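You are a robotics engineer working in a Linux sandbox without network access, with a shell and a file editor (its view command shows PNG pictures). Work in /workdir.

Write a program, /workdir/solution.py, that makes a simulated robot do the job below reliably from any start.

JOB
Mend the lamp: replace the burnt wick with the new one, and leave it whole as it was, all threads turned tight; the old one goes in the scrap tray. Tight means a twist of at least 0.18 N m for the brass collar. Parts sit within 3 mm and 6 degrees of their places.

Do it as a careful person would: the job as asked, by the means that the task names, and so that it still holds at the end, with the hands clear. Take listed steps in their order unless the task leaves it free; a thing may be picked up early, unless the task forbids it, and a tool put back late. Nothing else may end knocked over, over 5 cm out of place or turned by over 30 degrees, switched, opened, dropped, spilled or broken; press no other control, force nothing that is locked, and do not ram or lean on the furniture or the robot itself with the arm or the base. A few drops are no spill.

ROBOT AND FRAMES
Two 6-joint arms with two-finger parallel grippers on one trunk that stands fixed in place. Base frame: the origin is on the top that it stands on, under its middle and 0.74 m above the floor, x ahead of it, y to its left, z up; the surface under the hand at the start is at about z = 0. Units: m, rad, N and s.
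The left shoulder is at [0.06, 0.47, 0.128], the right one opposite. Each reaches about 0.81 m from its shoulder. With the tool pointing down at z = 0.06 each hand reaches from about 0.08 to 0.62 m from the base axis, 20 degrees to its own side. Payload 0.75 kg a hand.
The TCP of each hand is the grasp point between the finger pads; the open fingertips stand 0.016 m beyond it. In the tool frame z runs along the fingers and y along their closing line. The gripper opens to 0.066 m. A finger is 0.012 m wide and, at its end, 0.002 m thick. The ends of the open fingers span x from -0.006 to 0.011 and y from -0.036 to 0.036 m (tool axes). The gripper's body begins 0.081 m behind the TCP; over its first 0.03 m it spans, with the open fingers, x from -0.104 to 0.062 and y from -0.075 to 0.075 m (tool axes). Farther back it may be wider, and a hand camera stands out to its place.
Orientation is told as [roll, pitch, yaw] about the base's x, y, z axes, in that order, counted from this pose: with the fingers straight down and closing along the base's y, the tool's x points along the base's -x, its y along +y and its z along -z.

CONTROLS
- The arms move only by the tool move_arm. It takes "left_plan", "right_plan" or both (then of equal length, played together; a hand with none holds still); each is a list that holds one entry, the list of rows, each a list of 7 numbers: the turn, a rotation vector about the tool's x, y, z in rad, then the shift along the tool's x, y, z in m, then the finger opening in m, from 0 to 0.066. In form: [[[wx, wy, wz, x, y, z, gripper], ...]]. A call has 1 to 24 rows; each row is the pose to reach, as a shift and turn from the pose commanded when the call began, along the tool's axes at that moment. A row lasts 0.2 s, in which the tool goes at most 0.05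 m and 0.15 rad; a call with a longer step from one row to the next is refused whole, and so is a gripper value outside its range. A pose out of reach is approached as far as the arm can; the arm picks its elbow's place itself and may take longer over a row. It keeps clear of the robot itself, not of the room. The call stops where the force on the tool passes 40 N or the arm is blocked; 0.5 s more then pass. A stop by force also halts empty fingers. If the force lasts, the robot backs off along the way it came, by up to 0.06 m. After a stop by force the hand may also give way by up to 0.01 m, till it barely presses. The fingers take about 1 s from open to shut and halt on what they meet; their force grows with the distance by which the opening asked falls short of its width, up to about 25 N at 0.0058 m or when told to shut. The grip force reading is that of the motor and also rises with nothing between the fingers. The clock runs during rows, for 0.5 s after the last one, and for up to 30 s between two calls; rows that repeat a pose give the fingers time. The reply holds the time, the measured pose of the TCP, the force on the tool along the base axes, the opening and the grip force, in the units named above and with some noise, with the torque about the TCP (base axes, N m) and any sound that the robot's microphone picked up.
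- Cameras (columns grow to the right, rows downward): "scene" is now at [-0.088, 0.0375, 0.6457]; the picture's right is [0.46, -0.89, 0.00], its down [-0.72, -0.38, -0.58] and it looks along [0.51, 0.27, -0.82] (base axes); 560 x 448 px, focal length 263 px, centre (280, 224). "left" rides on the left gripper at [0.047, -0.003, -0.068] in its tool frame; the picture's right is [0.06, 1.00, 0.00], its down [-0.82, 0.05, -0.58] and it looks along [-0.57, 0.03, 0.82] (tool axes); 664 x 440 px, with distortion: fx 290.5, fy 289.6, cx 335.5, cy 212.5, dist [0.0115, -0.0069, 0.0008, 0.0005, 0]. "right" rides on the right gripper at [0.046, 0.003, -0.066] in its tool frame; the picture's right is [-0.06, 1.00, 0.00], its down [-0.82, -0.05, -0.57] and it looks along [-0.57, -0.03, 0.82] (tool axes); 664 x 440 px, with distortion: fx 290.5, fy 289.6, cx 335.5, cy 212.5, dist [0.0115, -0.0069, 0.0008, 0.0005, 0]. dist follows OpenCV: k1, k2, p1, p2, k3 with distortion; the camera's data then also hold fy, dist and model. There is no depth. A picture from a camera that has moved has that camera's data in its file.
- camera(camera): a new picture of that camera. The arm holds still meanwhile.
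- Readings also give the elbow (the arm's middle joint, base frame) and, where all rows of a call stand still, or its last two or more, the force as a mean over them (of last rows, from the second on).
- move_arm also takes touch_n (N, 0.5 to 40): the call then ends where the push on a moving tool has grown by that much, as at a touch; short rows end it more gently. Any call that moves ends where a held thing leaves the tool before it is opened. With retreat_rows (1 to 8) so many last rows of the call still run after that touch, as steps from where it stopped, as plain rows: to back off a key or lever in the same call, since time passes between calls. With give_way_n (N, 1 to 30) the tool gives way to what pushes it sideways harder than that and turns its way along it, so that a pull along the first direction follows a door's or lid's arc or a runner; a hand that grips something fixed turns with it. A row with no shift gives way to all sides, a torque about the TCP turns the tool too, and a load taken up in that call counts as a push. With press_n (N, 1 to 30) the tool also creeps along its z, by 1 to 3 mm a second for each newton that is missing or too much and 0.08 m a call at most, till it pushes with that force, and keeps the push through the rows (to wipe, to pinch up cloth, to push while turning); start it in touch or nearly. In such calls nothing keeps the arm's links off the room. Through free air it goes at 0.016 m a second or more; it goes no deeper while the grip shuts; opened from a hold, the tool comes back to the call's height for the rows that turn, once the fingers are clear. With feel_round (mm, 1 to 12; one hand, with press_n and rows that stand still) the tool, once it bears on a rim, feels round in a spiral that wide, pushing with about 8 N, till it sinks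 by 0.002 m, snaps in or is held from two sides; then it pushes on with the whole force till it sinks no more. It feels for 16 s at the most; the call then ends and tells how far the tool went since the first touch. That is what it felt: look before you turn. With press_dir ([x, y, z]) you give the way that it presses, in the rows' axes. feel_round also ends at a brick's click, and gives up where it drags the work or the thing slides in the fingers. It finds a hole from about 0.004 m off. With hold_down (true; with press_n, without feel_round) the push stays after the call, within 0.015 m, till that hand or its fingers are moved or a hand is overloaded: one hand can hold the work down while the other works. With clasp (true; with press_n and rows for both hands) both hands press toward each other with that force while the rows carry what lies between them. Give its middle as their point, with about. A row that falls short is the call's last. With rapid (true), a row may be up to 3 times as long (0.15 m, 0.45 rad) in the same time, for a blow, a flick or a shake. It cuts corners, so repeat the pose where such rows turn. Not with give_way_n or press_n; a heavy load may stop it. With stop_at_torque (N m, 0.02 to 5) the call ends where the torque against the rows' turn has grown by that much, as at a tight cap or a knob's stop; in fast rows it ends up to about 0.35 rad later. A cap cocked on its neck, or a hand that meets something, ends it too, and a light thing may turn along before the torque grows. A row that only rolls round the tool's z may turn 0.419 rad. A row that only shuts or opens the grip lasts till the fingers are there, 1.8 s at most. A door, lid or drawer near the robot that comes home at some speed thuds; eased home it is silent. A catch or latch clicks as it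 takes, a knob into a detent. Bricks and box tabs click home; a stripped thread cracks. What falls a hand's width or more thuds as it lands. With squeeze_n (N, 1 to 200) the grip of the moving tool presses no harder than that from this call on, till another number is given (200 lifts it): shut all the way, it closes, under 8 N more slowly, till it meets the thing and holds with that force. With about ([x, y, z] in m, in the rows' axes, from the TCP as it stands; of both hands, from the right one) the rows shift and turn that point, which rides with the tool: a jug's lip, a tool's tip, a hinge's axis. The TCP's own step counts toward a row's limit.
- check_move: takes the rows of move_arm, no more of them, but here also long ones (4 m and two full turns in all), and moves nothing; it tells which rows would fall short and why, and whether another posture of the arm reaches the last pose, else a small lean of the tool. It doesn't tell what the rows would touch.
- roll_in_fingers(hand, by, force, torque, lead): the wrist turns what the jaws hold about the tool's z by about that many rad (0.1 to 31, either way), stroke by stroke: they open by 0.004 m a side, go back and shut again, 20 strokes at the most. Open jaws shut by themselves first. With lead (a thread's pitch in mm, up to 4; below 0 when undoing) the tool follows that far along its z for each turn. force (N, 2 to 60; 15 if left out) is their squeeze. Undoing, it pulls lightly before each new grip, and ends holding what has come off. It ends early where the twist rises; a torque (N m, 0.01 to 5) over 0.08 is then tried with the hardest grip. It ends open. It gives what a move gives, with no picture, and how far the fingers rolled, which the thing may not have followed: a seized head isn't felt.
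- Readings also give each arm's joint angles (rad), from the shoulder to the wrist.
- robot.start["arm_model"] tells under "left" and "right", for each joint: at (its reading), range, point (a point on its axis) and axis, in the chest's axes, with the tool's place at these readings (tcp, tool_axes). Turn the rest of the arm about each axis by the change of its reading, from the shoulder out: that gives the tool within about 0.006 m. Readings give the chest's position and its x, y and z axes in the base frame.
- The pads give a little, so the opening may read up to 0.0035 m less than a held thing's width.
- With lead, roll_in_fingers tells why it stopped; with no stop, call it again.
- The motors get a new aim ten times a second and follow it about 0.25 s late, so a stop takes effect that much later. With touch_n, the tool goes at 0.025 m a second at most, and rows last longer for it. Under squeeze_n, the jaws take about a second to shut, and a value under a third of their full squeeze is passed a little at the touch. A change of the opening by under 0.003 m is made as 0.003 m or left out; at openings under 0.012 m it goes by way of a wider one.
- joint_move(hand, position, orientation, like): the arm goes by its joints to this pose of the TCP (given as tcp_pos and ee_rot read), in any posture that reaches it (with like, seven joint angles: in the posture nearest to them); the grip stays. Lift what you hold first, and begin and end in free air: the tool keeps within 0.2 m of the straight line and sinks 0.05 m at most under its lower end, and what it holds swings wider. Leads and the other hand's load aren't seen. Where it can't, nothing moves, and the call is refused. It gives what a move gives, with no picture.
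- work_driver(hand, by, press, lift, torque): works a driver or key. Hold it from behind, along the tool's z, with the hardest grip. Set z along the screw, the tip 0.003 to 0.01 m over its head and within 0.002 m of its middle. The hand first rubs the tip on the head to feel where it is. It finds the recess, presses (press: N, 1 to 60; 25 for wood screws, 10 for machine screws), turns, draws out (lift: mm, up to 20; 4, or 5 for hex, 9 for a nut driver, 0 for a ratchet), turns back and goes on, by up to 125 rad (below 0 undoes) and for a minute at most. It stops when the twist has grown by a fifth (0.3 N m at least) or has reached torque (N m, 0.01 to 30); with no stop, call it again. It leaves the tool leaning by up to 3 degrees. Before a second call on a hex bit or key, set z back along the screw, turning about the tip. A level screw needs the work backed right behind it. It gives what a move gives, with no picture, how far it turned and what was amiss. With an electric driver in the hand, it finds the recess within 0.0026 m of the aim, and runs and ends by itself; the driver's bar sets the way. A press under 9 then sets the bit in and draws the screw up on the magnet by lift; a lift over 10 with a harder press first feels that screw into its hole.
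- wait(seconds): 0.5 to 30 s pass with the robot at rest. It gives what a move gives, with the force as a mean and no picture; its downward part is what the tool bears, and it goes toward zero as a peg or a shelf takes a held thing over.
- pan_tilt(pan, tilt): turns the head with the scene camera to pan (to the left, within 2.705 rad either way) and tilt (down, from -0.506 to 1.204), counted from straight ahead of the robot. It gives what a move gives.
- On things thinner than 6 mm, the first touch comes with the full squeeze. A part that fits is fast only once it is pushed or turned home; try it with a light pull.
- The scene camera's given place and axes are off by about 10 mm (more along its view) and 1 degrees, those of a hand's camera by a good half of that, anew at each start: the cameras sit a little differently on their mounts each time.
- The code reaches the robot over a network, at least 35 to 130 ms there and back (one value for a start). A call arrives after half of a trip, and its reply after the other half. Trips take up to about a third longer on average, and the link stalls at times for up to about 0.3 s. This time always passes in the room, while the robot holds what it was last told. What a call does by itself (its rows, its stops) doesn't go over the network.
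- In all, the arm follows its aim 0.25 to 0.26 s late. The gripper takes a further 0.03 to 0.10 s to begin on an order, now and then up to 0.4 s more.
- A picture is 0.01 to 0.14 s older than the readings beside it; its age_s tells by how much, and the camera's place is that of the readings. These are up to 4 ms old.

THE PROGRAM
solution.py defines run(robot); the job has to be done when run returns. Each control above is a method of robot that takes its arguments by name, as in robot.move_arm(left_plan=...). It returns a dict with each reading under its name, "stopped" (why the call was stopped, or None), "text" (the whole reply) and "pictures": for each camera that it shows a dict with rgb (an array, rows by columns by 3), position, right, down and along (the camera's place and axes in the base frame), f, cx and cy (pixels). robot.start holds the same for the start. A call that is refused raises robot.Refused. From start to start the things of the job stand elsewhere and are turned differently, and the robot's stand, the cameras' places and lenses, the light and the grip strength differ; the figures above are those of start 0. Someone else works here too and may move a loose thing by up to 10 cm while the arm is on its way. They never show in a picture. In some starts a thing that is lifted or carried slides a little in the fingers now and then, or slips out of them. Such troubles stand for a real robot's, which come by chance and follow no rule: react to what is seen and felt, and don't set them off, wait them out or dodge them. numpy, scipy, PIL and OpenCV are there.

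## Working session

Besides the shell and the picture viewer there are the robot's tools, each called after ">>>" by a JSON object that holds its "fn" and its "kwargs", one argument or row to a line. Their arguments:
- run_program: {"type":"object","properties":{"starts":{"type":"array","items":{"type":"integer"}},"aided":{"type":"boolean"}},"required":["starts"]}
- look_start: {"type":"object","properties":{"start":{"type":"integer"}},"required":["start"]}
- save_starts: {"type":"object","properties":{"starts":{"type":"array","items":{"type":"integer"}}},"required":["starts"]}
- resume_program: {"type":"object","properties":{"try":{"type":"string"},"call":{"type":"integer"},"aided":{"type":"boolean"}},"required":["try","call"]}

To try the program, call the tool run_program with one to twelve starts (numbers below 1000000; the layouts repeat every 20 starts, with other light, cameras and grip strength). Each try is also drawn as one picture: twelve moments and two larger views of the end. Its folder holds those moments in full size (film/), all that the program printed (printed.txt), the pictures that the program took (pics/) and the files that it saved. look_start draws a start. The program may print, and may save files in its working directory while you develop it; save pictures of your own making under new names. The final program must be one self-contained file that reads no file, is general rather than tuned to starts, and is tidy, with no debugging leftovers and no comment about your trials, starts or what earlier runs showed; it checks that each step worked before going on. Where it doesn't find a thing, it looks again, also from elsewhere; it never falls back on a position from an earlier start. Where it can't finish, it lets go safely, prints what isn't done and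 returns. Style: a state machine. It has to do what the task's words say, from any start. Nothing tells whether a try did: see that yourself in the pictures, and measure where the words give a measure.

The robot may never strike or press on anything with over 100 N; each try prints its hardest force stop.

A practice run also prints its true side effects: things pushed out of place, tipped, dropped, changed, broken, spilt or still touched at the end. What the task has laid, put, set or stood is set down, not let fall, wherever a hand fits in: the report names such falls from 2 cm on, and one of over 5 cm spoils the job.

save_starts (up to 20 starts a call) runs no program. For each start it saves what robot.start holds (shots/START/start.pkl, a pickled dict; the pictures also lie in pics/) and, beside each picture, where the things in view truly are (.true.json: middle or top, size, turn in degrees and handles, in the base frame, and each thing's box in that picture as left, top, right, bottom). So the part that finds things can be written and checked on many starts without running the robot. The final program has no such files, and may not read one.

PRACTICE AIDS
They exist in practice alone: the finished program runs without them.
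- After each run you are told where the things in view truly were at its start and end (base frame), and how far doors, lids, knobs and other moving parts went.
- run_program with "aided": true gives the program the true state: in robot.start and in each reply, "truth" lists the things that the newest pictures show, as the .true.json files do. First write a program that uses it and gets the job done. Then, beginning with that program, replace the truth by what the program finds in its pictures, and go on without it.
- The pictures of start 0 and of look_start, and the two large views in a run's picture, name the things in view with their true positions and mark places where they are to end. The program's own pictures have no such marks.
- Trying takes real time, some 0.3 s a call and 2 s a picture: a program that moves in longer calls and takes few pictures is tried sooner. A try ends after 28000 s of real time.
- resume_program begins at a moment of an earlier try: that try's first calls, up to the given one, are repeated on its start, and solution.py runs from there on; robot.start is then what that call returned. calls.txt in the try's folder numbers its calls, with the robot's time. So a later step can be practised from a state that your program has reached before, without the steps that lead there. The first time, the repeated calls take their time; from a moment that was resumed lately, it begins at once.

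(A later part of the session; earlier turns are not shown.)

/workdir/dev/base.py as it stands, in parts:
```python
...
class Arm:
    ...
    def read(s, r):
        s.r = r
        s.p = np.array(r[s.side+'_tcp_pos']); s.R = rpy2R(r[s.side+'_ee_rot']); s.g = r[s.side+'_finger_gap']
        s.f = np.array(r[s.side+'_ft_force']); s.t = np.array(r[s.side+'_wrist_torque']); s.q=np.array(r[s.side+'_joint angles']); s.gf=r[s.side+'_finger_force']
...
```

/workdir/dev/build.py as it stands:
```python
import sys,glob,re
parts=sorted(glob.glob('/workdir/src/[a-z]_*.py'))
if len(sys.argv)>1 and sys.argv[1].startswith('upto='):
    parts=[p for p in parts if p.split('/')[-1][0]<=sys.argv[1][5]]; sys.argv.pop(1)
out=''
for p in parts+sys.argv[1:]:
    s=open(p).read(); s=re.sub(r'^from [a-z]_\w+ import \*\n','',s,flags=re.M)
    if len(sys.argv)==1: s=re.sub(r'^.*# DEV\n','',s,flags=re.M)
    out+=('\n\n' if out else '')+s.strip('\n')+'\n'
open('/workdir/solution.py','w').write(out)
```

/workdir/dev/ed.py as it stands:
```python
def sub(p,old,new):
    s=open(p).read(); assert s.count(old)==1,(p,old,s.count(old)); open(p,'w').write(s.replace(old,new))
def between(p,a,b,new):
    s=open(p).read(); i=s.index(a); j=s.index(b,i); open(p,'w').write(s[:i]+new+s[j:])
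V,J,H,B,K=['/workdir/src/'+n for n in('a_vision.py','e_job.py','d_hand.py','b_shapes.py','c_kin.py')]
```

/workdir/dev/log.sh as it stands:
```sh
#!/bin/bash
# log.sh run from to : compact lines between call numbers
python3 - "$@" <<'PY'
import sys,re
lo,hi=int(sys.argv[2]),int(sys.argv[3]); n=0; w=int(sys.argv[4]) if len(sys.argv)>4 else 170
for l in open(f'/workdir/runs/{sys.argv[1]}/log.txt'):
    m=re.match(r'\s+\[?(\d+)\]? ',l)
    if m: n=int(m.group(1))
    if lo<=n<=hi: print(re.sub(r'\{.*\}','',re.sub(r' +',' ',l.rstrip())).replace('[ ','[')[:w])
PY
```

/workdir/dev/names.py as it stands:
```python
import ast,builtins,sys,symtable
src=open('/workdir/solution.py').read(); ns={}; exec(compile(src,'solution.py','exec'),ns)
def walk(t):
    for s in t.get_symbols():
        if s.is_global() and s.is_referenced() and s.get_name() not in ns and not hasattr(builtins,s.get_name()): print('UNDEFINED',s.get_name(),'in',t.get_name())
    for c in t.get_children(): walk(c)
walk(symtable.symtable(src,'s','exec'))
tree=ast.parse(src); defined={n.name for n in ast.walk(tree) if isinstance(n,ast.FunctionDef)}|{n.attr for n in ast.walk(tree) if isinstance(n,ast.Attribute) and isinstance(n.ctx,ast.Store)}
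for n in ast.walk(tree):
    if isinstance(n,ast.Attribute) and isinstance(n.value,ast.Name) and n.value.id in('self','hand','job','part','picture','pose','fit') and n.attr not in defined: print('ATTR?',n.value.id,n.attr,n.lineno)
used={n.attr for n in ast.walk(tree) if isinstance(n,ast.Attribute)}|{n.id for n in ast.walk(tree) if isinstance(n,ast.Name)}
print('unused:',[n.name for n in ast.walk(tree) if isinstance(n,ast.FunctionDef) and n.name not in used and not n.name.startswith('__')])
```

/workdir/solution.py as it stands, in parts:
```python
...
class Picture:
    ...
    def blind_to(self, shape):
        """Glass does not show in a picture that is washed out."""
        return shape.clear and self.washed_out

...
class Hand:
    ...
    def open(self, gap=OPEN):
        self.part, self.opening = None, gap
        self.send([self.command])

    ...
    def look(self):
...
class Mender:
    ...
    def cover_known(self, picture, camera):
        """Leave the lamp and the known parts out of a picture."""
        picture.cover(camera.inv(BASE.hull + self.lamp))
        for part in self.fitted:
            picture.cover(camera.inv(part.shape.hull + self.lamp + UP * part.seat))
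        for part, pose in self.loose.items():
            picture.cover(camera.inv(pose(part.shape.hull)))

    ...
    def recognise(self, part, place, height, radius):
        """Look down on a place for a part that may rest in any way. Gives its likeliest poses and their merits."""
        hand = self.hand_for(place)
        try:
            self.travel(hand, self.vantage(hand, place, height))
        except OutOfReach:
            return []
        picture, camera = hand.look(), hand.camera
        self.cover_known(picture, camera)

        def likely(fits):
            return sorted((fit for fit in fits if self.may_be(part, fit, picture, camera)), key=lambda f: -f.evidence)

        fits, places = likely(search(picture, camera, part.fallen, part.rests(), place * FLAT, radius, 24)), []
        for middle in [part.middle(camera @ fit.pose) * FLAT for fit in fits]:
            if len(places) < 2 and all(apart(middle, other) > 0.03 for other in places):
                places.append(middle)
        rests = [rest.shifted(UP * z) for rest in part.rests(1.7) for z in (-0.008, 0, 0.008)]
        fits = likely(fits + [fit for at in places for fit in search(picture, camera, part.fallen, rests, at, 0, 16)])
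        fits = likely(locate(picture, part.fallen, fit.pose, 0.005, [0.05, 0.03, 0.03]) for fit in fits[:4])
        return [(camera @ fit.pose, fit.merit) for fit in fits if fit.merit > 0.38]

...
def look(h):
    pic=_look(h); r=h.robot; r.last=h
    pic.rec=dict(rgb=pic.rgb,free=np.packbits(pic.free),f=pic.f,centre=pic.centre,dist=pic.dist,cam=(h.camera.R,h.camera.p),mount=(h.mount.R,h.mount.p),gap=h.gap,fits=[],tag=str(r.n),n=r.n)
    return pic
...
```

View /workdir/runs/048_start104/film.png

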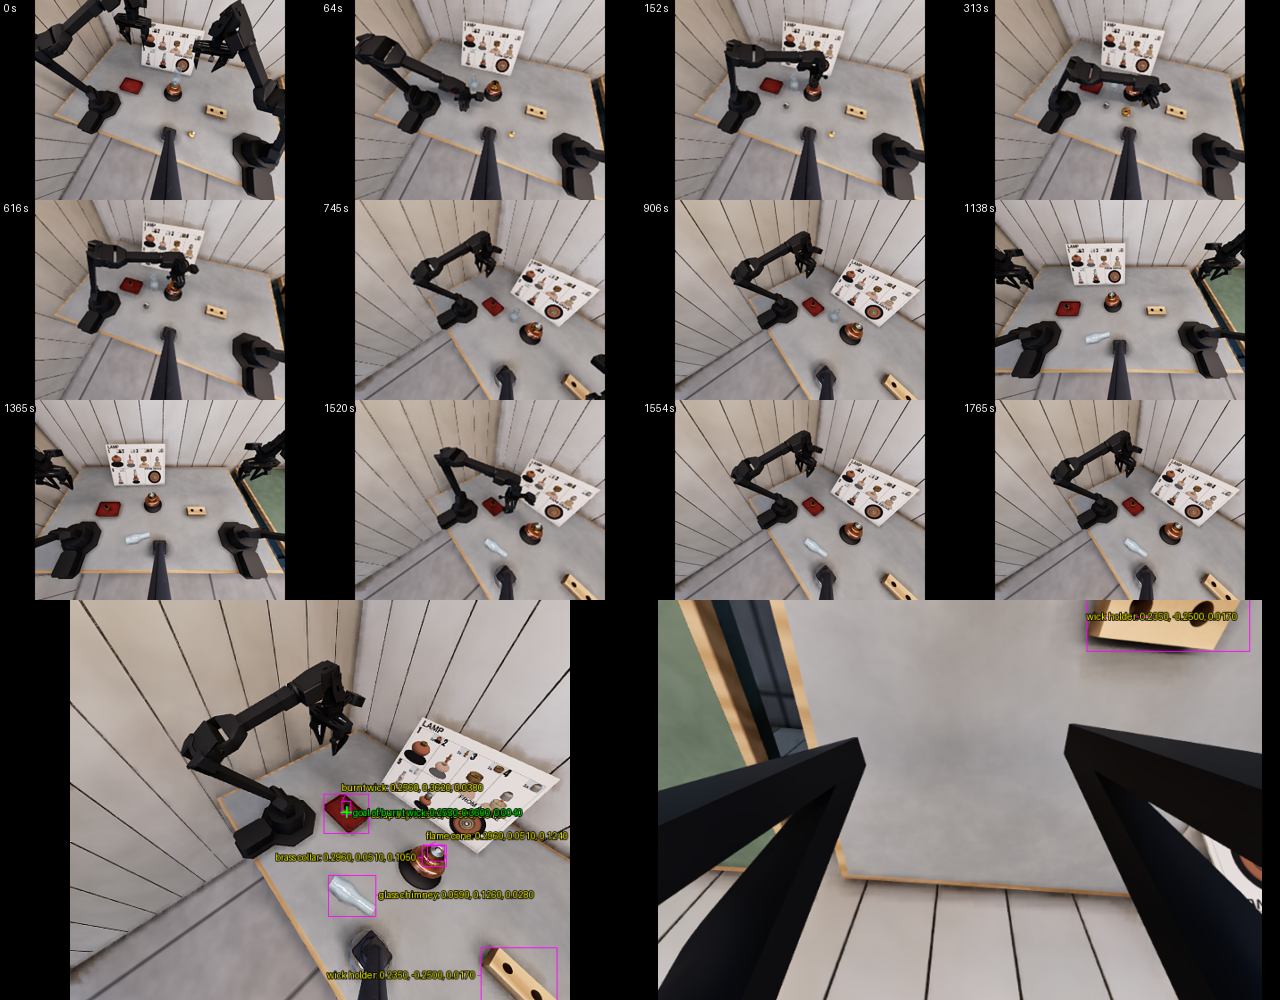

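```bash
cd /workdir; grep -n "CHIM(" runs/048_start104/log.txt | sed -n '/49[0-9] l/,$p' | cut -c1-230 | tail -20; dev/log.sh 048_start104 630 660 170 | grep -v "CHIMNEY_"
```

```text
736:  490 l grasp.shut n=1 p=[302.6 188.9 109.0] ax=[ 0.4 -0.1] s=0.01 gap=36.5 b=-2.8 tz=0.03  {'squeeze_n': 18} | CHIM(293, 192) z0 y-79 t0
737:  491 l pick_up n=4 p=[301.4 190.1 132.7] ax=[0.3 0.1] s=0.01 gap=36.5 b=-9.7 tz=0.04   | CHIM(292, 192) z24 y-79 t0
739:  492 l fit.travel n=9 p=[300.8 191.2 219.9] ax=[ 0.4 -0.0] s=0.01 gap=0.0 b=-4.5 tz=0.02 stopped in row 5 (left hand): the held thing left the tool;   | CHIM(291, 192) z0 y-80 t0
970:  638 l reach_for.travel n=17 p=[274.4 187.0  91.4] ax=[ -0.1 -11.5] s=-0.80 gap=66.1 b=-0.9 tz=-0.05   | CHIM(180, 127) z-11 y-120 t98
971:  639 l reach_for.travel n=1 p=[272.9 189.1  87.4] ax=[ -0.1 -11.5] s=-0.80 gap=66.1 b=-0.9 tz=-0.07   | CHIM(118, 136) z-22 y174 t98
972:      TRUE CHIM(114, 136) z-22 y172 t98
977:  641 l retreat.back_off n=8 p=[272.7 189.6 168.6] ax=[ -0.0 -11.7] s=-0.75 gap=66.1 b=-8.6 tz=0.04   | CHIM(59, 126) z-15 y19 t98
 630 l recognise.travel n=4 p=[22.4 183.2 166.2] ax=[0.2 0.4] s=0.01 gap=66.1 b=-2.7 tz=0.01
 631 l recognise.travel n=1 p=[22.4 182.5 165.7] ax=[-0.1 -0.1] s=0.01 gap=66.1 b=0.1 tz=-0.04
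 633 l recognise.travel n=8 p=[237.4 233.5 165.2] ax=[-0.0 0.0] s=0.01 gap=66.1 b=-1.7 tz=-0.01
 634 l recognise.travel n=1 p=[236.3 231.5 165.9] ax=[-0.2 -0.1] s=0.00 gap=66.1 b=-3.5 tz=0.01
 636 l recognise.travel n=3 p=[254.9 229.6 190.6] ax=[0.1 0.1] s=0.02 gap=66.1 b=-1.7 tz=0.01
STATE pick_up call 637
 638 l reach_for.travel n=17 p=[274.4 187.0 91.4] ax=[-0.1 -11.5] s=-0.80 gap=66.1 b=-0.9 tz=-0.05 | CHIM(180, 127) z-11 y-120 t98
 639 l reach_for.travel n=1 p=[272.9 189.1 87.4] ax=[-0.1 -11.5] s=-0.80 gap=66.1 b=-0.9 tz=-0.07 | CHIM(118, 136) z-22 y174 t98
 TRUE CHIM(114, 136) z-22 y172 t98
TROUBLE 640 the glass chimney does not lie where it did
STATE retreat call 640
 641 l retreat.back_off n=8 p=[272.7 189.6 168.6] ax=[-0.0 -11.7] s=-0.75 gap=66.1 b=-8.6 tz=0.04 | CHIM(59, 126) z-15 y19 t98
STATE seek call 641
 642 l recognise.travel n=17 p=[265.7 231.9 270.6] ax=[0.3 -0.1] s=0.01 gap=66.1 b=-7.8 tz=-0.02
 643 l recognise.travel n=1 p=[262.9 232.4 270.0] ax=[-0.3 0.1] s=0.01 gap=66.1 b=-1.7 tz=0.01
 645 l recognise.travel n=6 p=[366.5 328.6 165.3] ax=[-0.1 0.2] s=0.01 gap=66.1 b=-1.2 tz=0.01
 646 l recognise.travel n=1 p=[365.3 325.9 164.8] ax=[-0.2 -0.0] s=0.02 gap=66.1 b=-5.3 tz=-0.06
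 648 l recognise.travel n=3 p=[375.7 342.4 190.3] ax=[0.3 -0.3] s=0.01 gap=66.1 b=-7.9 tz=0.02
 649 l recognise.travel n=1 p=[375.1 340.9 190.3] ax=[0.0 0.1] s=0.01 gap=66.1 b=-1.9 tz=-0.02
STATE pick_up call 650
 651 l reach_for.travel n=17 p=[410.2 335.7 97.8] ax=[22.2 -0.9] s=0.59 gap=66.1 b=-0.3 tz=0.03
 652 l reach_for.travel n=1 p=[410.6 338.3 91.6] ax=[22.3 -0.7] s=0.59 gap=66.1 b=-2.5 tz=0.00
TROUBLE 653 the glass chimney does not lie where it did
STATE retreat call 653
 654 l retreat.back_off n=8 p=[409.0 339.5 168.5] ax=[22.3 -0.4] s=0.52 gap=66.1 b=-10.0 tz=-0.04
STATE seek call 654
 655 l recognise.travel n=17 p=[376.6 342.2 269.9] ax=[0.1 -0.1] s=0.00 gap=66.1 b=-7.7 tz=0.05
 656 l recognise.travel n=1 p=[375.8 343.5 270.1] ax=[-0.1 0.2] s=0.01 gap=66.1 b=-2.1 tz=-0.02
 658 l stand_aside.travel n=7 p=[241.2 458.9 280.1] ax=[-0.0 -0.0] s=0.02 gap=66.1 b=-2.8 tz=0.02
 659 l stand_aside.travel n=1 p=[239.2 459.9 279.5] ax=[-0.1 0.1] s=0.01 gap=66.1 b=-1.4 tz=0.02
```

```bash
cd /workdir/dev && cat > /tmp/e2.py <<'EOF'
from ed import *
sub(J, '''        picture, camera = hand.look(), hand.camera
        self.cover_known(picture, camera)
''', '''        picture, camera = hand.look(), hand.camera
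        if picture.blind_to(part.shape):
            return []
        self.cover_known(picture, camera)
''')
EOF
PYTHONPATH=. python3 /tmp/e2.py; cd /workdir; python3 dev/build.py; awk 'length>120' solution.py; grep -n "LOG\|STAT\b\|DEV\|RESUME\|pickle\|open(" solution.py; python3 dev/names.py; wc -l solution.py; cp solution.py cand_049.py; rm -rf src_old6; cp -r src src_old6; python3 -c "import ast;ast.parse(open('solution.py').read())"
```

```text
782:    def open(self, gap=OPEN):
1413:        hand.open(part.opening)
1499:            hand.open(min(hand.gap + 0.02, OPEN))
1614:            hand.open()
1668:            hand.open()
1687:            hand.open()
1708:            hand.open()
UNDEFINED self in top
UNDEFINED part in top
unused: []
1773 solution.py
```

>>> {"fn": "run_program", "kwargs": {
  "starts": [105,106,107,108,109,110,111,112,113,114]
}}

```text
start 105: the program ran to its end; ended at 463 s after 371 calls; force stops 0; side effects: none; picture: runs/049_start105/film.png
truly, at the start (base frame, m): new wick middle [0.14, -0.133, 0.034], turned -9.0 degrees; flame cone middle [0.295, 0.1, 0.124], turned -90.0 degrees; glass chimney middle [0.295, 0.1, 0.174], turned -90.0 degrees; brass collar middle [0.295, 0.1, 0.105], turned -90.0 degrees; lamp scrap top [0.255, 0.41, 0.004], turned -90.0 degrees; scrap tray middle [0.255, 0.41, 0.011], turned -90.0 degrees; leaflet middle [0.517, 0.161, 0.133], turned -98.0 degrees; oil lamp base middle [0.295, 0.1, 0.05], turned -90.0 degrees; wick holder middle [0.235, -0.2, 0.017], turned -90.0 degrees
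truly, at the end (base frame, m): flame cone middle [0.295, 0.099, 0.124], turned -90.0 degrees; glass chimney middle [0.294, 0.1, 0.174], turned -94.0 degrees; brass collar middle [0.295, 0.099, 0.105], turned 6.0 degrees; burnt wick middle [0.253, 0.411, 0.038], turned -38.0 degrees; lamp scrap top [0.255, 0.41, 0.004], turned -90.0 degrees; scrap tray middle [0.255, 0.41, 0.011], turned -90.0 degrees; wick holder middle [0.235, -0.2, 0.017], turned -90.0 degrees; oil lamp base middle [0.295, 0.099, 0.05], turned -89.0 degrees; leaflet middle [0.517, 0.161, 0.133], turned -98.0 degrees
The lamp is whole again with its new wick, and the burnt one is in the scrap tray.

start 106: the program ran to its end; ended at 504 s after 418 calls; force stops 0; side effects: none; picture: runs/049_start106/film.png
truly, at the start (base frame, m): new wick middle [0.108, -0.109, 0.034], turned 54.0 degrees; flame cone middle [0.295, 0.05, 0.124], turned -90.0 degrees; glass chimney middle [0.295, 0.05, 0.174], turned -90.0 degrees; brass collar middle [0.295, 0.05, 0.105], turned -90.0 degrees; burnt wick middle [0.295, 0.05, 0.106], turned -90.0 degrees; lamp scrap top [0.255, 0.36, 0.004], turned -90.0 degrees; leaflet middle [0.492, 0.179, 0.133], turned -87.0 degrees; oil lamp base middle [0.295, 0.05, 0.05], turned -90.0 degrees; scrap tray middle [0.255, 0.36, 0.011], turned -90.0 degrees; wick holder middle [0.235, -0.25, 0.017], turned -90.0 degrees
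truly, at the end (base frame, m): flame cone middle [0.295, 0.051, 0.124], turned -91.0 degrees; glass chimney middle [0.295, 0.051, 0.174], turned -91.0 degrees; brass collar middle [0.295, 0.05, 0.105], turned 5.0 degrees; burnt wick middle [0.258, 0.361, 0.038], turned -57.0 degrees; lamp scrap top [0.255, 0.36, 0.004], turned -90.0 degrees; scrap tray middle [0.255, 0.36, 0.011], turned -90.0 degrees; wick holder middle [0.235, -0.25, 0.017], turned -90.0 degrees; leaflet middle [0.492, 0.179, 0.133], turned -87.0 degrees; oil lamp base middle [0.295, 0.05, 0.05], turned -90.0 degrees
The lamp is whole again with its new wick, and the burnt one is in the scrap tray.

start 107: the program ran to its end; ended at 459 s after 377 calls; force stops 0; side effects: none; picture: runs/049_start107/film.png
truly, at the start (base frame, m): new wick middle [0.263, 0.016, 0.034], turned -14.0 degrees; flame cone middle [0.295, 0.15, 0.124], turned -90.0 degrees; glass chimney middle [0.295, 0.15, 0.174], turned -90.0 degrees; brass collar middle [0.295, 0.15, 0.105], turned -90.0 degrees; burnt wick middle [0.295, 0.15, 0.106], turned -90.0 degrees; lamp scrap top [0.255, 0.46, 0.004], turned -90.0 degrees; scrap tray middle [0.255, 0.46, 0.011], turned -90.0 degrees; oil lamp base middle [0.295, 0.15, 0.05], turned -90.0 degrees; wick holder middle [0.235, -0.15, 0.017], turned -90.0 degrees
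truly, at the end (base frame, m): flame cone middle [0.295, 0.15, 0.124], turned -91.0 degrees; glass chimney middle [0.296, 0.151, 0.174], turned -94.0 degrees; brass collar middle [0.296, 0.15, 0.105], turned -7.0 degrees; burnt wick middle [0.253, 0.457, 0.038], turned -41.0 degrees; lamp scrap top [0.255, 0.46, 0.004], turned -90.0 degrees; scrap tray middle [0.255, 0.46, 0.011], turned -90.0 degrees; oil lamp base middle [0.296, 0.15, 0.05], turned -93.0 degrees; wick holder middle [0.235, -0.15, 0.017], turned -90.0 degrees
The lamp is whole again with its new wick, and the burnt one is in the scrap tray.

start 108: the program ran to its end; ended at 541 s after 460 calls; force stops 0; side effects: none; picture: runs/049_start108/film.png
truly, at the start (base frame, m): new wick middle [0.237, -0.131, 0.034], turned 116.0 degrees; flame cone middle [0.295, 0.05, 0.124], turned -90.0 degrees; glass chimney middle [0.295, 0.05, 0.174], turned -90.0 degrees; brass collar middle [0.295, 0.05, 0.105], turned -90.0 degrees; burnt wick middle [0.295, 0.05, 0.106], turned -90.0 degrees; lamp scrap top [0.255, 0.36, 0.004], turned -90.0 degrees; oil lamp base middle [0.295, 0.05, 0.05], turned -90.0 degrees; leaflet middle [0.554, 0.176, 0.133], turned -85.0 degrees; scrap tray middle [0.255, 0.36, 0.011], turned -90.0 degrees; wick holder middle [0.235, -0.25, 0.017], turned -90.0 degrees
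truly, at the end (base frame, m): new wick middle [0.296, 0.051, 0.106], turned 141.0 degrees; flame cone middle [0.296, 0.052, 0.124], turned -89.0 degrees; glass chimney middle [0.296, 0.051, 0.174], turned -90.0 degrees; brass collar middle [0.296, 0.051, 0.105], turned -11.0 degrees; burnt wick middle [0.254, 0.361, 0.038], turned -57.0 degrees; lamp scrap top [0.255, 0.36, 0.004], turned -90.0 degrees; scrap tray middle [0.255, 0.36, 0.011], turned -90.0 degrees; wick holder middle [0.235, -0.25, 0.017], turned -90.0 degrees; oil lamp base middle [0.296, 0.051, 0.05], turned -91.0 degrees; leaflet middle [0.554, 0.176, 0.133], turned -85.0 degrees
The lamp is whole again with its new wick, and the burnt one is in the scrap tray.

start 109: the program ran to its end; ended at 468 s after 395 calls; force stops 0; side effects: none; picture: runs/049_start109/film.png
truly, at the start (base frame, m): new wick middle [0.338, -0.013, 0.034], turned 135.0 degrees; flame cone middle [0.295, 0.15, 0.124], turned -90.0 degrees; glass chimney middle [0.295, 0.15, 0.174], turned -90.0 degrees; brass collar middle [0.295, 0.15, 0.105], turned -90.0 degrees; burnt wick middle [0.295, 0.15, 0.106], turned -90.0 degrees; lamp scrap top [0.255, 0.46, 0.004], turned -90.0 degrees; scrap tray middle [0.255, 0.46, 0.011], turned -90.0 degrees; oil lamp base middle [0.295, 0.15, 0.05], turned -90.0 degrees
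truly, at the end (base frame, m): flame cone middle [0.295, 0.15, 0.124], turned -98.0 degrees; glass chimney middle [0.295, 0.15, 0.174], turned -95.0 degrees; brass collar middle [0.295, 0.15, 0.105], turned 12.0 degrees; burnt wick middle [0.255, 0.459, 0.038], turned -48.0 degrees; lamp scrap top [0.255, 0.46, 0.004], turned -90.0 degrees; scrap tray middle [0.255, 0.46, 0.011], turned -90.0 degrees; oil lamp base middle [0.295, 0.15, 0.05], turned -88.0 degrees
The lamp is whole again with its new wick, and the burnt one is in the scrap tray.

start 110: the program ran to its end; ended at 523 s after 425 calls; force stops 0; side effects: none; picture: runs/049_start110/film.png
truly, at the start (base frame, m): new wick middle [0.263, -0.082, 0.034], turned -28.0 degrees; flame cone middle [0.295, 0.1, 0.124], turned -90.0 degrees; glass chimney middle [0.295, 0.1, 0.174], turned -90.0 degrees; brass collar middle [0.295, 0.1, 0.105], turned -90.0 degrees; burnt wick middle [0.295, 0.1, 0.106], turned -90.0 degrees; lamp scrap top [0.255, 0.41, 0.004], turned -90.0 degrees; oil lamp base middle [0.295, 0.1, 0.05], turned -90.0 degrees; scrap tray middle [0.255, 0.41, 0.011], turned -90.0 degrees; leaflet middle [0.583, 0.224, 0.133], turned -97.0 degrees; wick holder middle [0.235, -0.2, 0.017], turned -90.0 degrees
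truly, at the end (base frame, m): flame cone middle [0.295, 0.1, 0.124], turned -91.0 degrees; glass chimney middle [0.294, 0.1, 0.174], turned -90.0 degrees; brass collar middle [0.295, 0.099, 0.105], turned 8.0 degrees; burnt wick middle [0.253, 0.412, 0.038], turned -49.0 degrees; lamp scrap top [0.255, 0.41, 0.004], turned -90.0 degrees; scrap tray middle [0.255, 0.41, 0.011], turned -90.0 degrees; wick holder middle [0.235, -0.2, 0.017], turned -90.0 degrees; oil lamp base middle [0.295, 0.099, 0.05], turned -90.0 degrees; leaflet middle [0.583, 0.224, 0.133], turned -97.0 degrees
The lamp is whole again with its new wick, and the burnt one is in the scrap tray.

start 111: the program ran to its end; ended at 561 s after 448 calls; force stops 0; side effects: none; picture: runs/049_start111/film.png
truly, at the start (base frame, m): new wick middle [0.087, -0.101, 0.034], turned -23.0 degrees; flame cone middle [0.295, 0.15, 0.124], turned -90.0 degrees; glass chimney middle [0.295, 0.15, 0.174], turned -90.0 degrees; brass collar middle [0.295, 0.15, 0.105], turned -90.0 degrees; burnt wick middle [0.295, 0.15, 0.106], turned -90.0 degrees; lamp scrap top [0.255, 0.46, 0.004], turned -90.0 degrees; scrap tray middle [0.255, 0.46, 0.011], turned -90.0 degrees; oil lamp base middle [0.295, 0.15, 0.05], turned -90.0 degrees; leaflet middle [0.507, 0.194, 0.133], turned -93.0 degrees; wick holder middle [0.235, -0.15, 0.017], turned -90.0 degrees
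truly, at the end (base frame, m): flame cone middle [0.295, 0.15, 0.124], turned -92.0 degrees; glass chimney middle [0.295, 0.15, 0.174], turned -91.0 degrees; brass collar middle [0.295, 0.15, 0.105], turned -106.0 degrees; burnt wick middle [0.254, 0.46, 0.038], turned -42.0 degrees; lamp scrap top [0.255, 0.46, 0.004], turned -90.0 degrees; scrap tray middle [0.255, 0.46, 0.011], turned -90.0 degrees; oil lamp base middle [0.295, 0.15, 0.05], turned -88.0 degrees; wick holder middle [0.235, -0.15, 0.017], turned -90.0 degrees; leaflet middle [0.507, 0.194, 0.133], turned -93.0 degrees
The lamp is whole again with its new wick, and the burnt one is in the scrap tray.

start 112: the program ran to its end; ended at 474 s after 373 calls; force stops 0; side effects: none; picture: runs/049_start112/film.png
truly, at the start (base frame, m): new wick middle [0.272, -0.01, 0.034], turned -175.0 degrees; flame cone middle [0.295, 0.15, 0.124], turned -90.0 degrees; glass chimney middle [0.295, 0.15, 0.174], turned -90.0 degrees; brass collar middle [0.295, 0.15, 0.105], turned -90.0 degrees; burnt wick middle [0.295, 0.15, 0.106], turned -90.0 degrees; lamp scrap top [0.255, 0.46, 0.004], turned -90.0 degrees; oil lamp base middle [0.295, 0.15, 0.05], turned -90.0 degrees; scrap tray middle [0.255, 0.46, 0.011], turned -90.0 degrees; leaflet middle [0.553, 0.175, 0.133], turned -93.0 degrees; wick holder middle [0.235, -0.15, 0.017], turned -90.0 degrees
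truly, at the end (base frame, m): flame cone middle [0.295, 0.151, 0.124], turned -99.0 degrees; glass chimney middle [0.294, 0.151, 0.174], turned -94.0 degrees; brass collar middle [0.295, 0.15, 0.105], turned -4.0 degrees; burnt wick middle [0.257, 0.46, 0.038], turned -48.0 degrees; lamp scrap top [0.255, 0.46, 0.004], turned -90.0 degrees; scrap tray middle [0.255, 0.46, 0.011], turned -90.0 degrees; oil lamp base middle [0.295, 0.15, 0.05], turned -89.0 degrees; wick holder middle [0.235, -0.15, 0.017], turned -90.0 degrees
The lamp is whole again with its new wick, and the burnt one is in the scrap tray.

start 113: the program ran to its end; ended at 438 s after 363 calls; force stops 0; side effects: none; picture: runs/049_start113/film.png
truly, at the start (base frame, m): new wick middle [0.226, -0.041, 0.034], turned -169.0 degrees; flame cone middle [0.295, 0.15, 0.124], turned -90.0 degrees; glass chimney middle [0.295, 0.15, 0.174], turned -90.0 degrees; brass collar middle [0.295, 0.15, 0.105], turned -90.0 degrees; lamp scrap top [0.255, 0.46, 0.004], turned -90.0 degrees; scrap tray middle [0.255, 0.46, 0.011], turned -90.0 degrees; oil lamp base middle [0.295, 0.15, 0.05], turned -90.0 degrees; leaflet middle [0.555, 0.176, 0.133], turned -84.0 degrees; wick holder middle [0.235, -0.15, 0.017], turned -90.0 degrees
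truly, at the end (base frame, m): flame cone middle [0.294, 0.151, 0.124], turned -91.0 degrees; glass chimney middle [0.295, 0.151, 0.174], turned -91.0 degrees; brass collar middle [0.294, 0.151, 0.105], turned 12.0 degrees; burnt wick middle [0.255, 0.458, 0.038], turned -42.0 degrees; lamp scrap top [0.255, 0.46, 0.004], turned -90.0 degrees; scrap tray middle [0.255, 0.46, 0.011], turned -90.0 degrees; oil lamp base middle [0.294, 0.151, 0.05], turned -90.0 degrees; wick holder middle [0.235, -0.15, 0.017], turned -90.0 degrees
The lamp is whole again with its new wick, and the burnt one is in the scrap tray.

start 114: the program ran to its end; ended at 474 s after 397 calls; force stops 0; side effects: none; picture: runs/049_start114/film.png
truly, at the start (base frame, m): new wick middle [0.326, -0.093, 0.034], turned 10.0 degrees; flame cone middle [0.295, 0.15, 0.124], turned -90.0 degrees; glass chimney middle [0.295, 0.15, 0.174], turned -90.0 degrees; brass collar middle [0.295, 0.15, 0.105], turned -90.0 degrees; burnt wick middle [0.295, 0.15, 0.106], turned -90.0 degrees; lamp scrap top [0.255, 0.46, 0.004], turned -90.0 degrees; oil lamp base middle [0.295, 0.15, 0.05], turned -90.0 degrees; scrap tray middle [0.255, 0.46, 0.011], turned -90.0 degrees; wick holder middle [0.235, -0.15, 0.017], turned -90.0 degrees
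truly, at the end (base frame, m): flame cone middle [0.295, 0.15, 0.124], turned -90.0 degrees; glass chimney middle [0.296, 0.149, 0.174], turned -90.0 degrees; brass collar middle [0.296, 0.149, 0.105], turned -5.0 degrees; burnt wick middle [0.259, 0.458, 0.038], turned -37.0 degrees; lamp scrap top [0.255, 0.46, 0.004], turned -90.0 degrees; scrap tray middle [0.255, 0.46, 0.011], turned -90.0 degrees; oil lamp base middle [0.296, 0.149, 0.05], turned -88.0 degrees; wick holder middle [0.235, -0.15, 0.017], turned -90.0 degrees
The lamp is whole again with its new wick, and the burnt one is in the scrap tray.
```

View /workdir/runs/049_start111/film.png

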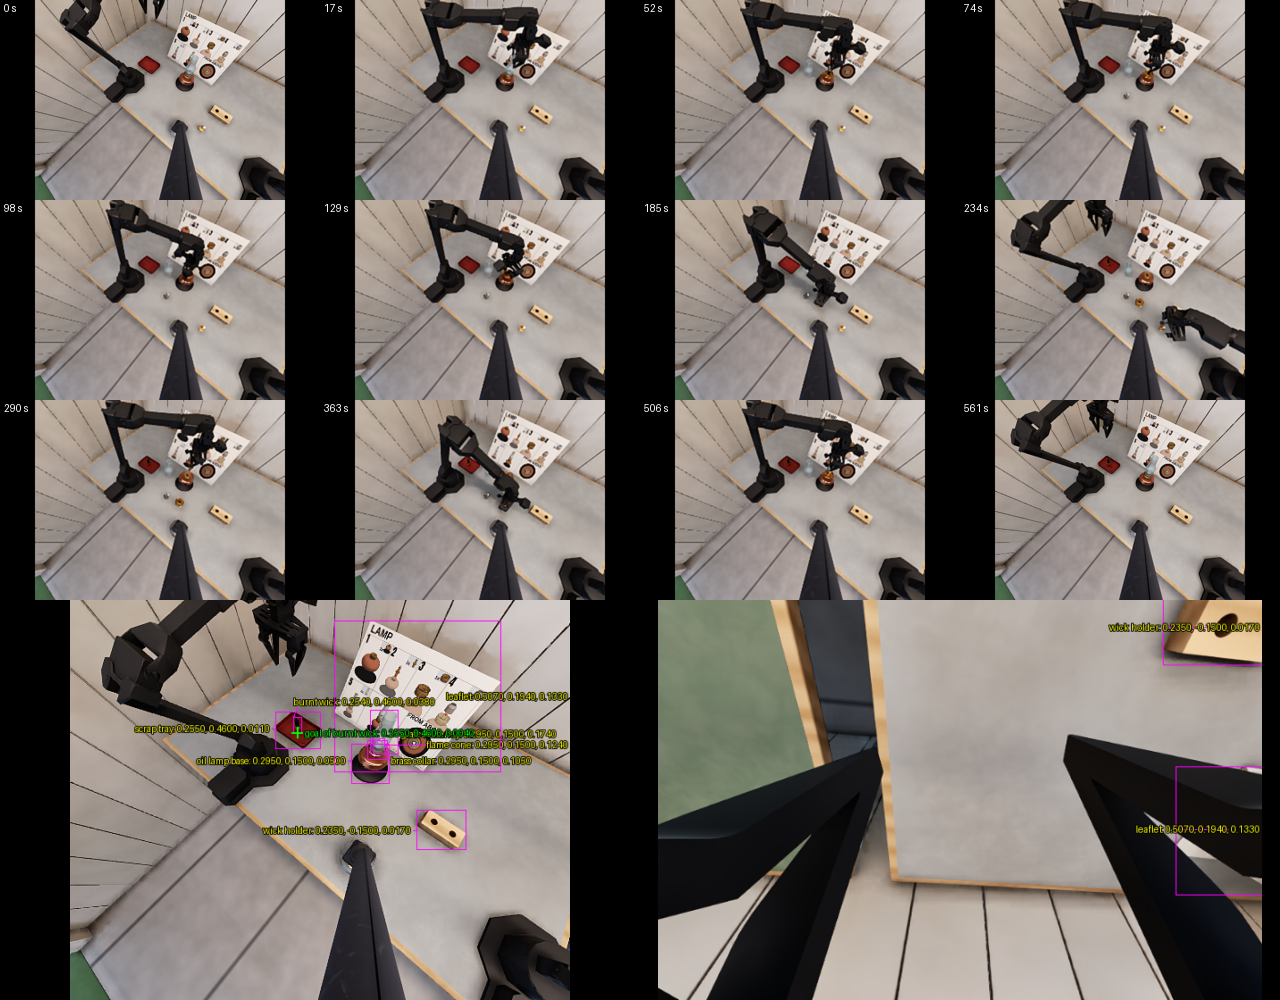

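```bash
cd /workdir; cmp solution.py cand_049.py && echo same; for d in runs/049_*; do echo "$d: $(cat $d/printed.txt | tr '\n' '|' | cut -c1-200)"; done; ls runs/049_start111 | head; tail -5 runs/049_start111/calls.txt | cut -c1-200
```

```text
same
runs/049_start105: The lamp is whole again with its new wick, and the burnt one is in the scrap tray.|
runs/049_start106: The lamp is whole again with its new wick, and the burnt one is in the scrap tray.|
runs/049_start107: The lamp is whole again with its new wick, and the burnt one is in the scrap tray.|
runs/049_start108: The lamp is whole again with its new wick, and the burnt one is in the scrap tray.|
runs/049_start109: The lamp is whole again with its new wick, and the burnt one is in the scrap tray.|
runs/049_start110: The lamp is whole again with its new wick, and the burnt one is in the scrap tray.|
runs/049_start111: The lamp is whole again with its new wick, and the burnt one is in the scrap tray.|
runs/049_start112: The lamp is whole again with its new wick, and the burnt one is in the scrap tray.|
runs/049_start113: The lamp is whole again with its new wick, and the burnt one is in the scrap tray.|
runs/049_start114: The lamp is whole again with its new wick, and the burnt one is in the scrap tray.|
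calls.txt
film
film.png
pics
printed.txt
solution.py
444 556.2 s move_arm
445 556.3 s camera
446 560.4 s move_arm
447 561.2 s move_arm
448 561.3 s camera
```

>>> {"fn": "run_program", "kwargs": {
  "starts": [115,116,117,118,119,120,121,122,123,124]
}}

```text
start 115: the program ran to its end; ended at 436 s after 375 calls; force stops 0; side effects: none; picture: runs/050_start115/film.png
truly, at the start (base frame, m): new wick middle [0.151, -0.008, 0.034], turned -63.0 degrees; flame cone middle [0.295, 0.05, 0.124], turned -90.0 degrees; glass chimney middle [0.295, 0.05, 0.174], turned -90.0 degrees; brass collar middle [0.295, 0.05, 0.105], turned -90.0 degrees; lamp scrap top [0.255, 0.36, 0.004], turned -90.0 degrees; scrap tray middle [0.255, 0.36, 0.011], turned -90.0 degrees; leaflet middle [0.517, 0.181, 0.133], turned -100.0 degrees; wick holder middle [0.235, -0.25, 0.017], turned -90.0 degrees; oil lamp base middle [0.295, 0.05, 0.05], turned -90.0 degrees
truly, at the end (base frame, m): new wick middle [0.293, 0.05, 0.106], turned -46.0 degrees; flame cone middle [0.294, 0.05, 0.124], turned -91.0 degrees; glass chimney middle [0.293, 0.05, 0.174], turned -90.0 degrees; brass collar middle [0.294, 0.05, 0.105], turned 6.0 degrees; burnt wick middle [0.253, 0.362, 0.038], turned -58.0 degrees; lamp scrap top [0.255, 0.36, 0.004], turned -90.0 degrees; scrap tray middle [0.255, 0.36, 0.011], turned -90.0 degrees; leaflet middle [0.517, 0.181, 0.133], turned -100.0 degrees; wick holder middle [0.235, -0.25, 0.017], turned -90.0 degrees; oil lamp base middle [0.294, 0.05, 0.05], turned -90.0 degrees
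The lamp is whole again with its new wick, and the burnt one is in the scrap tray.

start 116: the program ran to its end; ended at 479 s after 428 calls; force stops 0; side effects: none; picture: runs/050_start116/film.png
truly, at the start (base frame, m): new wick middle [0.189, -0.011, 0.034], turned 133.0 degrees; flame cone middle [0.295, 0.15, 0.124], turned -90.0 degrees; glass chimney middle [0.295, 0.15, 0.174], turned -90.0 degrees; brass collar middle [0.295, 0.15, 0.105], turned -90.0 degrees; burnt wick middle [0.295, 0.15, 0.106], turned -90.0 degrees; lamp scrap top [0.255, 0.46, 0.004], turned -90.0 degrees; scrap tray middle [0.255, 0.46, 0.011], turned -90.0 degrees; oil lamp base middle [0.295, 0.15, 0.05], turned -90.0 degrees; leaflet middle [0.526, 0.19, 0.133], turned -98.0 degrees; wick holder middle [0.235, -0.15, 0.017], turned -90.0 degrees
truly, at the end (base frame, m): flame cone middle [0.296, 0.151, 0.124], turned -96.0 degrees; glass chimney middle [0.296, 0.151, 0.174], turned -90.0 degrees; brass collar middle [0.296, 0.151, 0.105], turned 6.0 degrees; burnt wick middle [0.253, 0.459, 0.038], turned -38.0 degrees; lamp scrap top [0.255, 0.46, 0.004], turned -90.0 degrees; scrap tray middle [0.255, 0.46, 0.011], turned -90.0 degrees; oil lamp base middle [0.296, 0.151, 0.05], turned -89.0 degrees; leaflet middle [0.526, 0.19, 0.133], turned -98.0 degrees; wick holder middle [0.235, -0.15, 0.017], turned -90.0 degrees
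The lamp is whole again with its new wick, and the burnt one is in the scrap tray.

start 117: the program ran to its end; ended at 630 s after 482 calls; force stops 0; side effects: none; picture: runs/050_start117/film.png
truly, at the start (base frame, m): new wick middle [0.092, -0.024, 0.034], turned 27.0 degrees; flame cone middle [0.295, 0.15, 0.124], turned -90.0 degrees; glass chimney middle [0.295, 0.15, 0.174], turned -90.0 degrees; brass collar middle [0.295, 0.15, 0.105], turned -90.0 degrees; burnt wick middle [0.295, 0.15, 0.106], turned -90.0 degrees; lamp scrap top [0.255, 0.46, 0.004], turned -90.0 degrees; scrap tray middle [0.255, 0.46, 0.011], turned -90.0 degrees; leaflet middle [0.563, 0.211, 0.133], turned -96.0 degrees; oil lamp base middle [0.295, 0.15, 0.05], turned -90.0 degrees; wick holder middle [0.235, -0.15, 0.017], turned -90.0 degrees
truly, at the end (base frame, m): flame cone middle [0.295, 0.151, 0.124], turned -92.0 degrees; glass chimney middle [0.295, 0.151, 0.174], turned -91.0 degrees; brass collar middle [0.296, 0.151, 0.105], turned -4.0 degrees; burnt wick middle [0.254, 0.462, 0.038], turned -38.0 degrees; lamp scrap top [0.255, 0.46, 0.004], turned -90.0 degrees; scrap tray middle [0.255, 0.46, 0.011], turned -90.0 degrees; oil lamp base middle [0.296, 0.151, 0.05], turned -91.0 degrees; wick holder middle [0.235, -0.15, 0.017], turned -90.0 degrees; leaflet middle [0.563, 0.211, 0.133], turned -96.0 degrees
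Trouble: the burnt wick is not between the fingers
Trouble: the burnt wick is not seen in the lamp
Trouble: the burnt wick is not seen in the lamp
Trouble: the burnt wick is not seen in the lamp
Trouble: the burnt wick is not seen in the lamp
The lamp is whole again with its new wick, and the burnt one is in the scrap tray.

start 118: the program ran to its end; ended at 461 s after 403 calls; force stops 0; side effects: none; picture: runs/050_start118/film.png
truly, at the start (base frame, m): new wick middle [0.183, -0.013, 0.034], turned 135.0 degrees; flame cone middle [0.295, 0.15, 0.124], turned -90.0 degrees; glass chimney middle [0.295, 0.15, 0.174], turned -90.0 degrees; brass collar middle [0.295, 0.15, 0.105], turned -90.0 degrees; burnt wick middle [0.295, 0.15, 0.106], turned -90.0 degrees; lamp scrap top [0.255, 0.46, 0.004], turned -90.0 degrees; scrap tray middle [0.255, 0.46, 0.011], turned -90.0 degrees; oil lamp base middle [0.295, 0.15, 0.05], turned -90.0 degrees; leaflet middle [0.538, 0.165, 0.133], turned -104.0 degrees; wick holder middle [0.235, -0.15, 0.017], turned -90.0 degrees
truly, at the end (base frame, m): flame cone middle [0.296, 0.15, 0.124], turned -90.0 degrees; glass chimney middle [0.295, 0.149, 0.174], turned -90.0 degrees; brass collar middle [0.296, 0.149, 0.105], turned -67.0 degrees; burnt wick middle [0.254, 0.459, 0.038], turned -38.0 degrees; lamp scrap top [0.255, 0.46, 0.004], turned -90.0 degrees; scrap tray middle [0.255, 0.46, 0.011], turned -90.0 degrees; oil lamp base middle [0.296, 0.149, 0.05], turned -91.0 degrees; wick holder middle [0.235, -0.15, 0.017], turned -90.0 degrees
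Trouble: the brass collar slipped out of the fingers
The lamp is whole again with its new wick, and the burnt one is in the scrap tray.

start 119: the program ran to its end; ended at 521 s after 432 calls; force stops 0; side effects: none; picture: runs/050_start119/film.png
truly, at the start (base frame, m): new wick middle [0.315, -0.063, 0.034], turned 20.0 degrees; flame cone middle [0.295, 0.05, 0.124], turned -90.0 degrees; glass chimney middle [0.295, 0.05, 0.174], turned -90.0 degrees; brass collar middle [0.295, 0.05, 0.105], turned -90.0 degrees; burnt wick middle [0.295, 0.05, 0.106], turned -90.0 degrees; lamp scrap top [0.255, 0.36, 0.004], turned -90.0 degrees; oil lamp base middle [0.295, 0.05, 0.05], turned -90.0 degrees; leaflet middle [0.518, 0.173, 0.133], turned -83.0 degrees; scrap tray middle [0.255, 0.36, 0.011], turned -90.0 degrees; wick holder middle [0.235, -0.25, 0.017], turned -90.0 degrees
truly, at the end (base frame, m): flame cone middle [0.294, 0.051, 0.124], turned -89.0 degrees; glass chimney middle [0.294, 0.05, 0.174], turned -90.0 degrees; brass collar middle [0.295, 0.05, 0.105], turned 1.0 degrees; burnt wick middle [0.251, 0.359, 0.038], turned -62.0 degrees; lamp scrap top [0.255, 0.36, 0.004], turned -90.0 degrees; scrap tray middle [0.255, 0.36, 0.011], turned -90.0 degrees; wick holder middle [0.235, -0.25, 0.017], turned -90.0 degrees; leaflet middle [0.518, 0.173, 0.133], turned -83.0 degrees; oil lamp base middle [0.295, 0.05, 0.05], turned -96.0 degrees
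The lamp is whole again with its new wick, and the burnt one is in the scrap tray.

start 120: the program ran to its end; ended at 427 s after 360 calls; force stops 0; side effects: none; picture: runs/050_start120/film.png
truly, at the start (base frame, m): new wick middle [0.294, 0.007, 0.034], turned -172.0 degrees; flame cone middle [0.295, 0.15, 0.124], turned -90.0 degrees; glass chimney middle [0.295, 0.15, 0.174], turned -90.0 degrees; brass collar middle [0.295, 0.15, 0.105], turned -90.0 degrees; burnt wick middle [0.295, 0.15, 0.106], turned -90.0 degrees; lamp scrap top [0.255, 0.46, 0.004], turned -90.0 degrees; scrap tray middle [0.255, 0.46, 0.011], turned -90.0 degrees; oil lamp base middle [0.295, 0.15, 0.05], turned -90.0 degrees; leaflet middle [0.513, 0.164, 0.133], turned -97.0 degrees; wick holder middle [0.235, -0.15, 0.017], turned -90.0 degrees
truly, at the end (base frame, m): flame cone middle [0.295, 0.15, 0.124], turned -90.0 degrees; glass chimney middle [0.295, 0.149, 0.174], turned -90.0 degrees; brass collar middle [0.295, 0.149, 0.105], turned 13.0 degrees; burnt wick middle [0.255, 0.461, 0.038], turned -40.0 degrees; lamp scrap top [0.255, 0.46, 0.004], turned -90.0 degrees; scrap tray middle [0.255, 0.46, 0.011], turned -90.0 degrees; oil lamp base middle [0.295, 0.149, 0.05], turned -88.0 degrees; leaflet middle [0.513, 0.164, 0.133], turned -97.0 degrees; wick holder middle [0.235, -0.15, 0.017], turned -90.0 degrees
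The lamp is whole again with its new wick, and the burnt one is in the scrap tray.

start 121: the program ran to its end; ended at 603 s after 461 calls; force stops 0; side effects: none; picture: runs/050_start121/film.png
truly, at the start (base frame, m): new wick middle [0.178, -0.118, 0.034], turned -92.0 degrees; flame cone middle [0.295, 0.05, 0.124], turned -90.0 degrees; glass chimney middle [0.295, 0.05, 0.174], turned -90.0 degrees; brass collar middle [0.295, 0.05, 0.105], turned -90.0 degrees; burnt wick middle [0.295, 0.05, 0.106], turned -90.0 degrees; lamp scrap top [0.255, 0.36, 0.004], turned -90.0 degrees; oil lamp base middle [0.295, 0.05, 0.05], turned -90.0 degrees; scrap tray middle [0.255, 0.36, 0.011], turned -90.0 degrees; leaflet middle [0.56, 0.157, 0.133], turned -104.0 degrees; wick holder middle [0.235, -0.25, 0.017], turned -90.0 degrees
truly, at the end (base frame, m): flame cone middle [0.295, 0.05, 0.124], turned -90.0 degrees; glass chimney middle [0.296, 0.051, 0.174], turned -87.0 degrees; brass collar middle [0.295, 0.05, 0.105], turned 39.0 degrees; burnt wick middle [0.253, 0.36, 0.038], turned -49.0 degrees; lamp scrap top [0.255, 0.36, 0.004], turned -90.0 degrees; scrap tray middle [0.255, 0.36, 0.011], turned -90.0 degrees; wick holder middle [0.235, -0.25, 0.017], turned -90.0 degrees; oil lamp base middle [0.295, 0.05, 0.05], turned -88.0 degrees; leaflet middle [0.56, 0.157, 0.133], turned -104.0 degrees
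Trouble: the brass collar slipped out of the fingers
Trouble: the brass collar slipped out of the fingers
The lamp is whole again with its new wick, and the burnt one is in the scrap tray.

start 122: the program ran to its end; ended at 424 s after 364 calls; force stops 0; side effects: none; picture: runs/050_start122/film.png
truly, at the start (base frame, m): new wick middle [0.208, 0.009, 0.034], turned 133.0 degrees; flame cone middle [0.295, 0.15, 0.124], turned -90.0 degrees; glass chimney middle [0.295, 0.15, 0.174], turned -90.0 degrees; brass collar middle [0.295, 0.15, 0.105], turned -90.0 degrees; burnt wick middle [0.295, 0.15, 0.106], turned -90.0 degrees; lamp scrap top [0.255, 0.46, 0.004], turned -90.0 degrees; oil lamp base middle [0.295, 0.15, 0.05], turned -90.0 degrees; scrap tray middle [0.255, 0.46, 0.011], turned -90.0 degrees; leaflet middle [0.559, 0.186, 0.133], turned -91.0 degrees
truly, at the end (base frame, m): flame cone middle [0.295, 0.15, 0.124], turned -94.0 degrees; glass chimney middle [0.294, 0.15, 0.174], turned -90.0 degrees; brass collar middle [0.295, 0.149, 0.105], turned 13.0 degrees; burnt wick middle [0.255, 0.459, 0.038], turned -46.0 degrees; lamp scrap top [0.255, 0.46, 0.004], turned -90.0 degrees; scrap tray middle [0.255, 0.46, 0.011], turned -90.0 degrees; oil lamp base middle [0.295, 0.149, 0.05], turned -90.0 degrees
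The lamp is whole again with its new wick, and the burnt one is in the scrap tray.

start 123: the program ran to its end; ended at 512 s after 426 calls; force stops 0; side effects: none; picture: runs/050_start123/film.png
truly, at the start (base frame, m): new wick middle [0.325, -0.057, 0.034], turned -55.0 degrees; flame cone middle [0.295, 0.15, 0.124], turned -90.0 degrees; glass chimney middle [0.295, 0.15, 0.174], turned -90.0 degrees; brass collar middle [0.295, 0.15, 0.105], turned -90.0 degrees; burnt wick middle [0.295, 0.15, 0.106], turned -90.0 degrees; lamp scrap top [0.255, 0.46, 0.004], turned -90.0 degrees; oil lamp base middle [0.295, 0.15, 0.05], turned -90.0 degrees; leaflet middle [0.504, 0.262, 0.133], turned -94.0 degrees; scrap tray middle [0.255, 0.46, 0.011], turned -90.0 degrees; wick holder middle [0.235, -0.15, 0.017], turned -90.0 degrees
truly, at the end (base frame, m): flame cone middle [0.295, 0.151, 0.124], turned -92.0 degrees; glass chimney middle [0.295, 0.151, 0.174], turned -96.0 degrees; brass collar middle [0.296, 0.151, 0.105], turned 11.0 degrees; burnt wick middle [0.253, 0.456, 0.038], turned -40.0 degrees; lamp scrap top [0.255, 0.46, 0.004], turned -90.0 degrees; scrap tray middle [0.255, 0.46, 0.011], turned -90.0 degrees; leaflet middle [0.504, 0.262, 0.133], turned -94.0 degrees; oil lamp base middle [0.296, 0.151, 0.05], turned -90.0 degrees; wick holder middle [0.235, -0.15, 0.017], turned -90.0 degrees
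Trouble: the glass chimney slipped out of the fingers
The lamp is whole again with its new wick, and the burnt one is in the scrap tray.

start 124: the program ran to its end; ended at 540 s after 423 calls; force stops 0; side effects: none; picture: runs/050_start124/film.png
truly, at the start (base frame, m): new wick middle [0.049, -0.126, 0.034], turned 144.0 degrees; flame cone middle [0.295, 0.05, 0.124], turned -90.0 degrees; glass chimney middle [0.295, 0.05, 0.174], turned -90.0 degrees; brass collar middle [0.295, 0.05, 0.105], turned -90.0 degrees; burnt wick middle [0.295, 0.05, 0.106], turned -90.0 degrees; lamp scrap top [0.255, 0.36, 0.004], turned -90.0 degrees; oil lamp base middle [0.295, 0.05, 0.05], turned -90.0 degrees; scrap tray middle [0.255, 0.36, 0.011], turned -90.0 degrees; leaflet middle [0.583, 0.171, 0.133], turned -88.0 degrees; wick holder middle [0.235, -0.25, 0.017], turned -90.0 degrees
truly, at the end (base frame, m): flame cone middle [0.296, 0.05, 0.124], turned -85.0 degrees; glass chimney middle [0.295, 0.05, 0.174], turned -89.0 degrees; brass collar middle [0.296, 0.05, 0.105], turned -11.0 degrees; burnt wick middle [0.253, 0.363, 0.038], turned -58.0 degrees; lamp scrap top [0.255, 0.36, 0.004], turned -90.0 degrees; scrap tray middle [0.255, 0.36, 0.011], turned -90.0 degrees; wick holder middle [0.235, -0.25, 0.017], turned -90.0 degrees; oil lamp base middle [0.296, 0.05, 0.05], turned -92.0 degrees; leaflet middle [0.583, 0.171, 0.133], turned -88.0 degrees
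Trouble: the flame cone slipped out of the fingers
The lamp is whole again with its new wick, and the burnt one is in the scrap tray.
```

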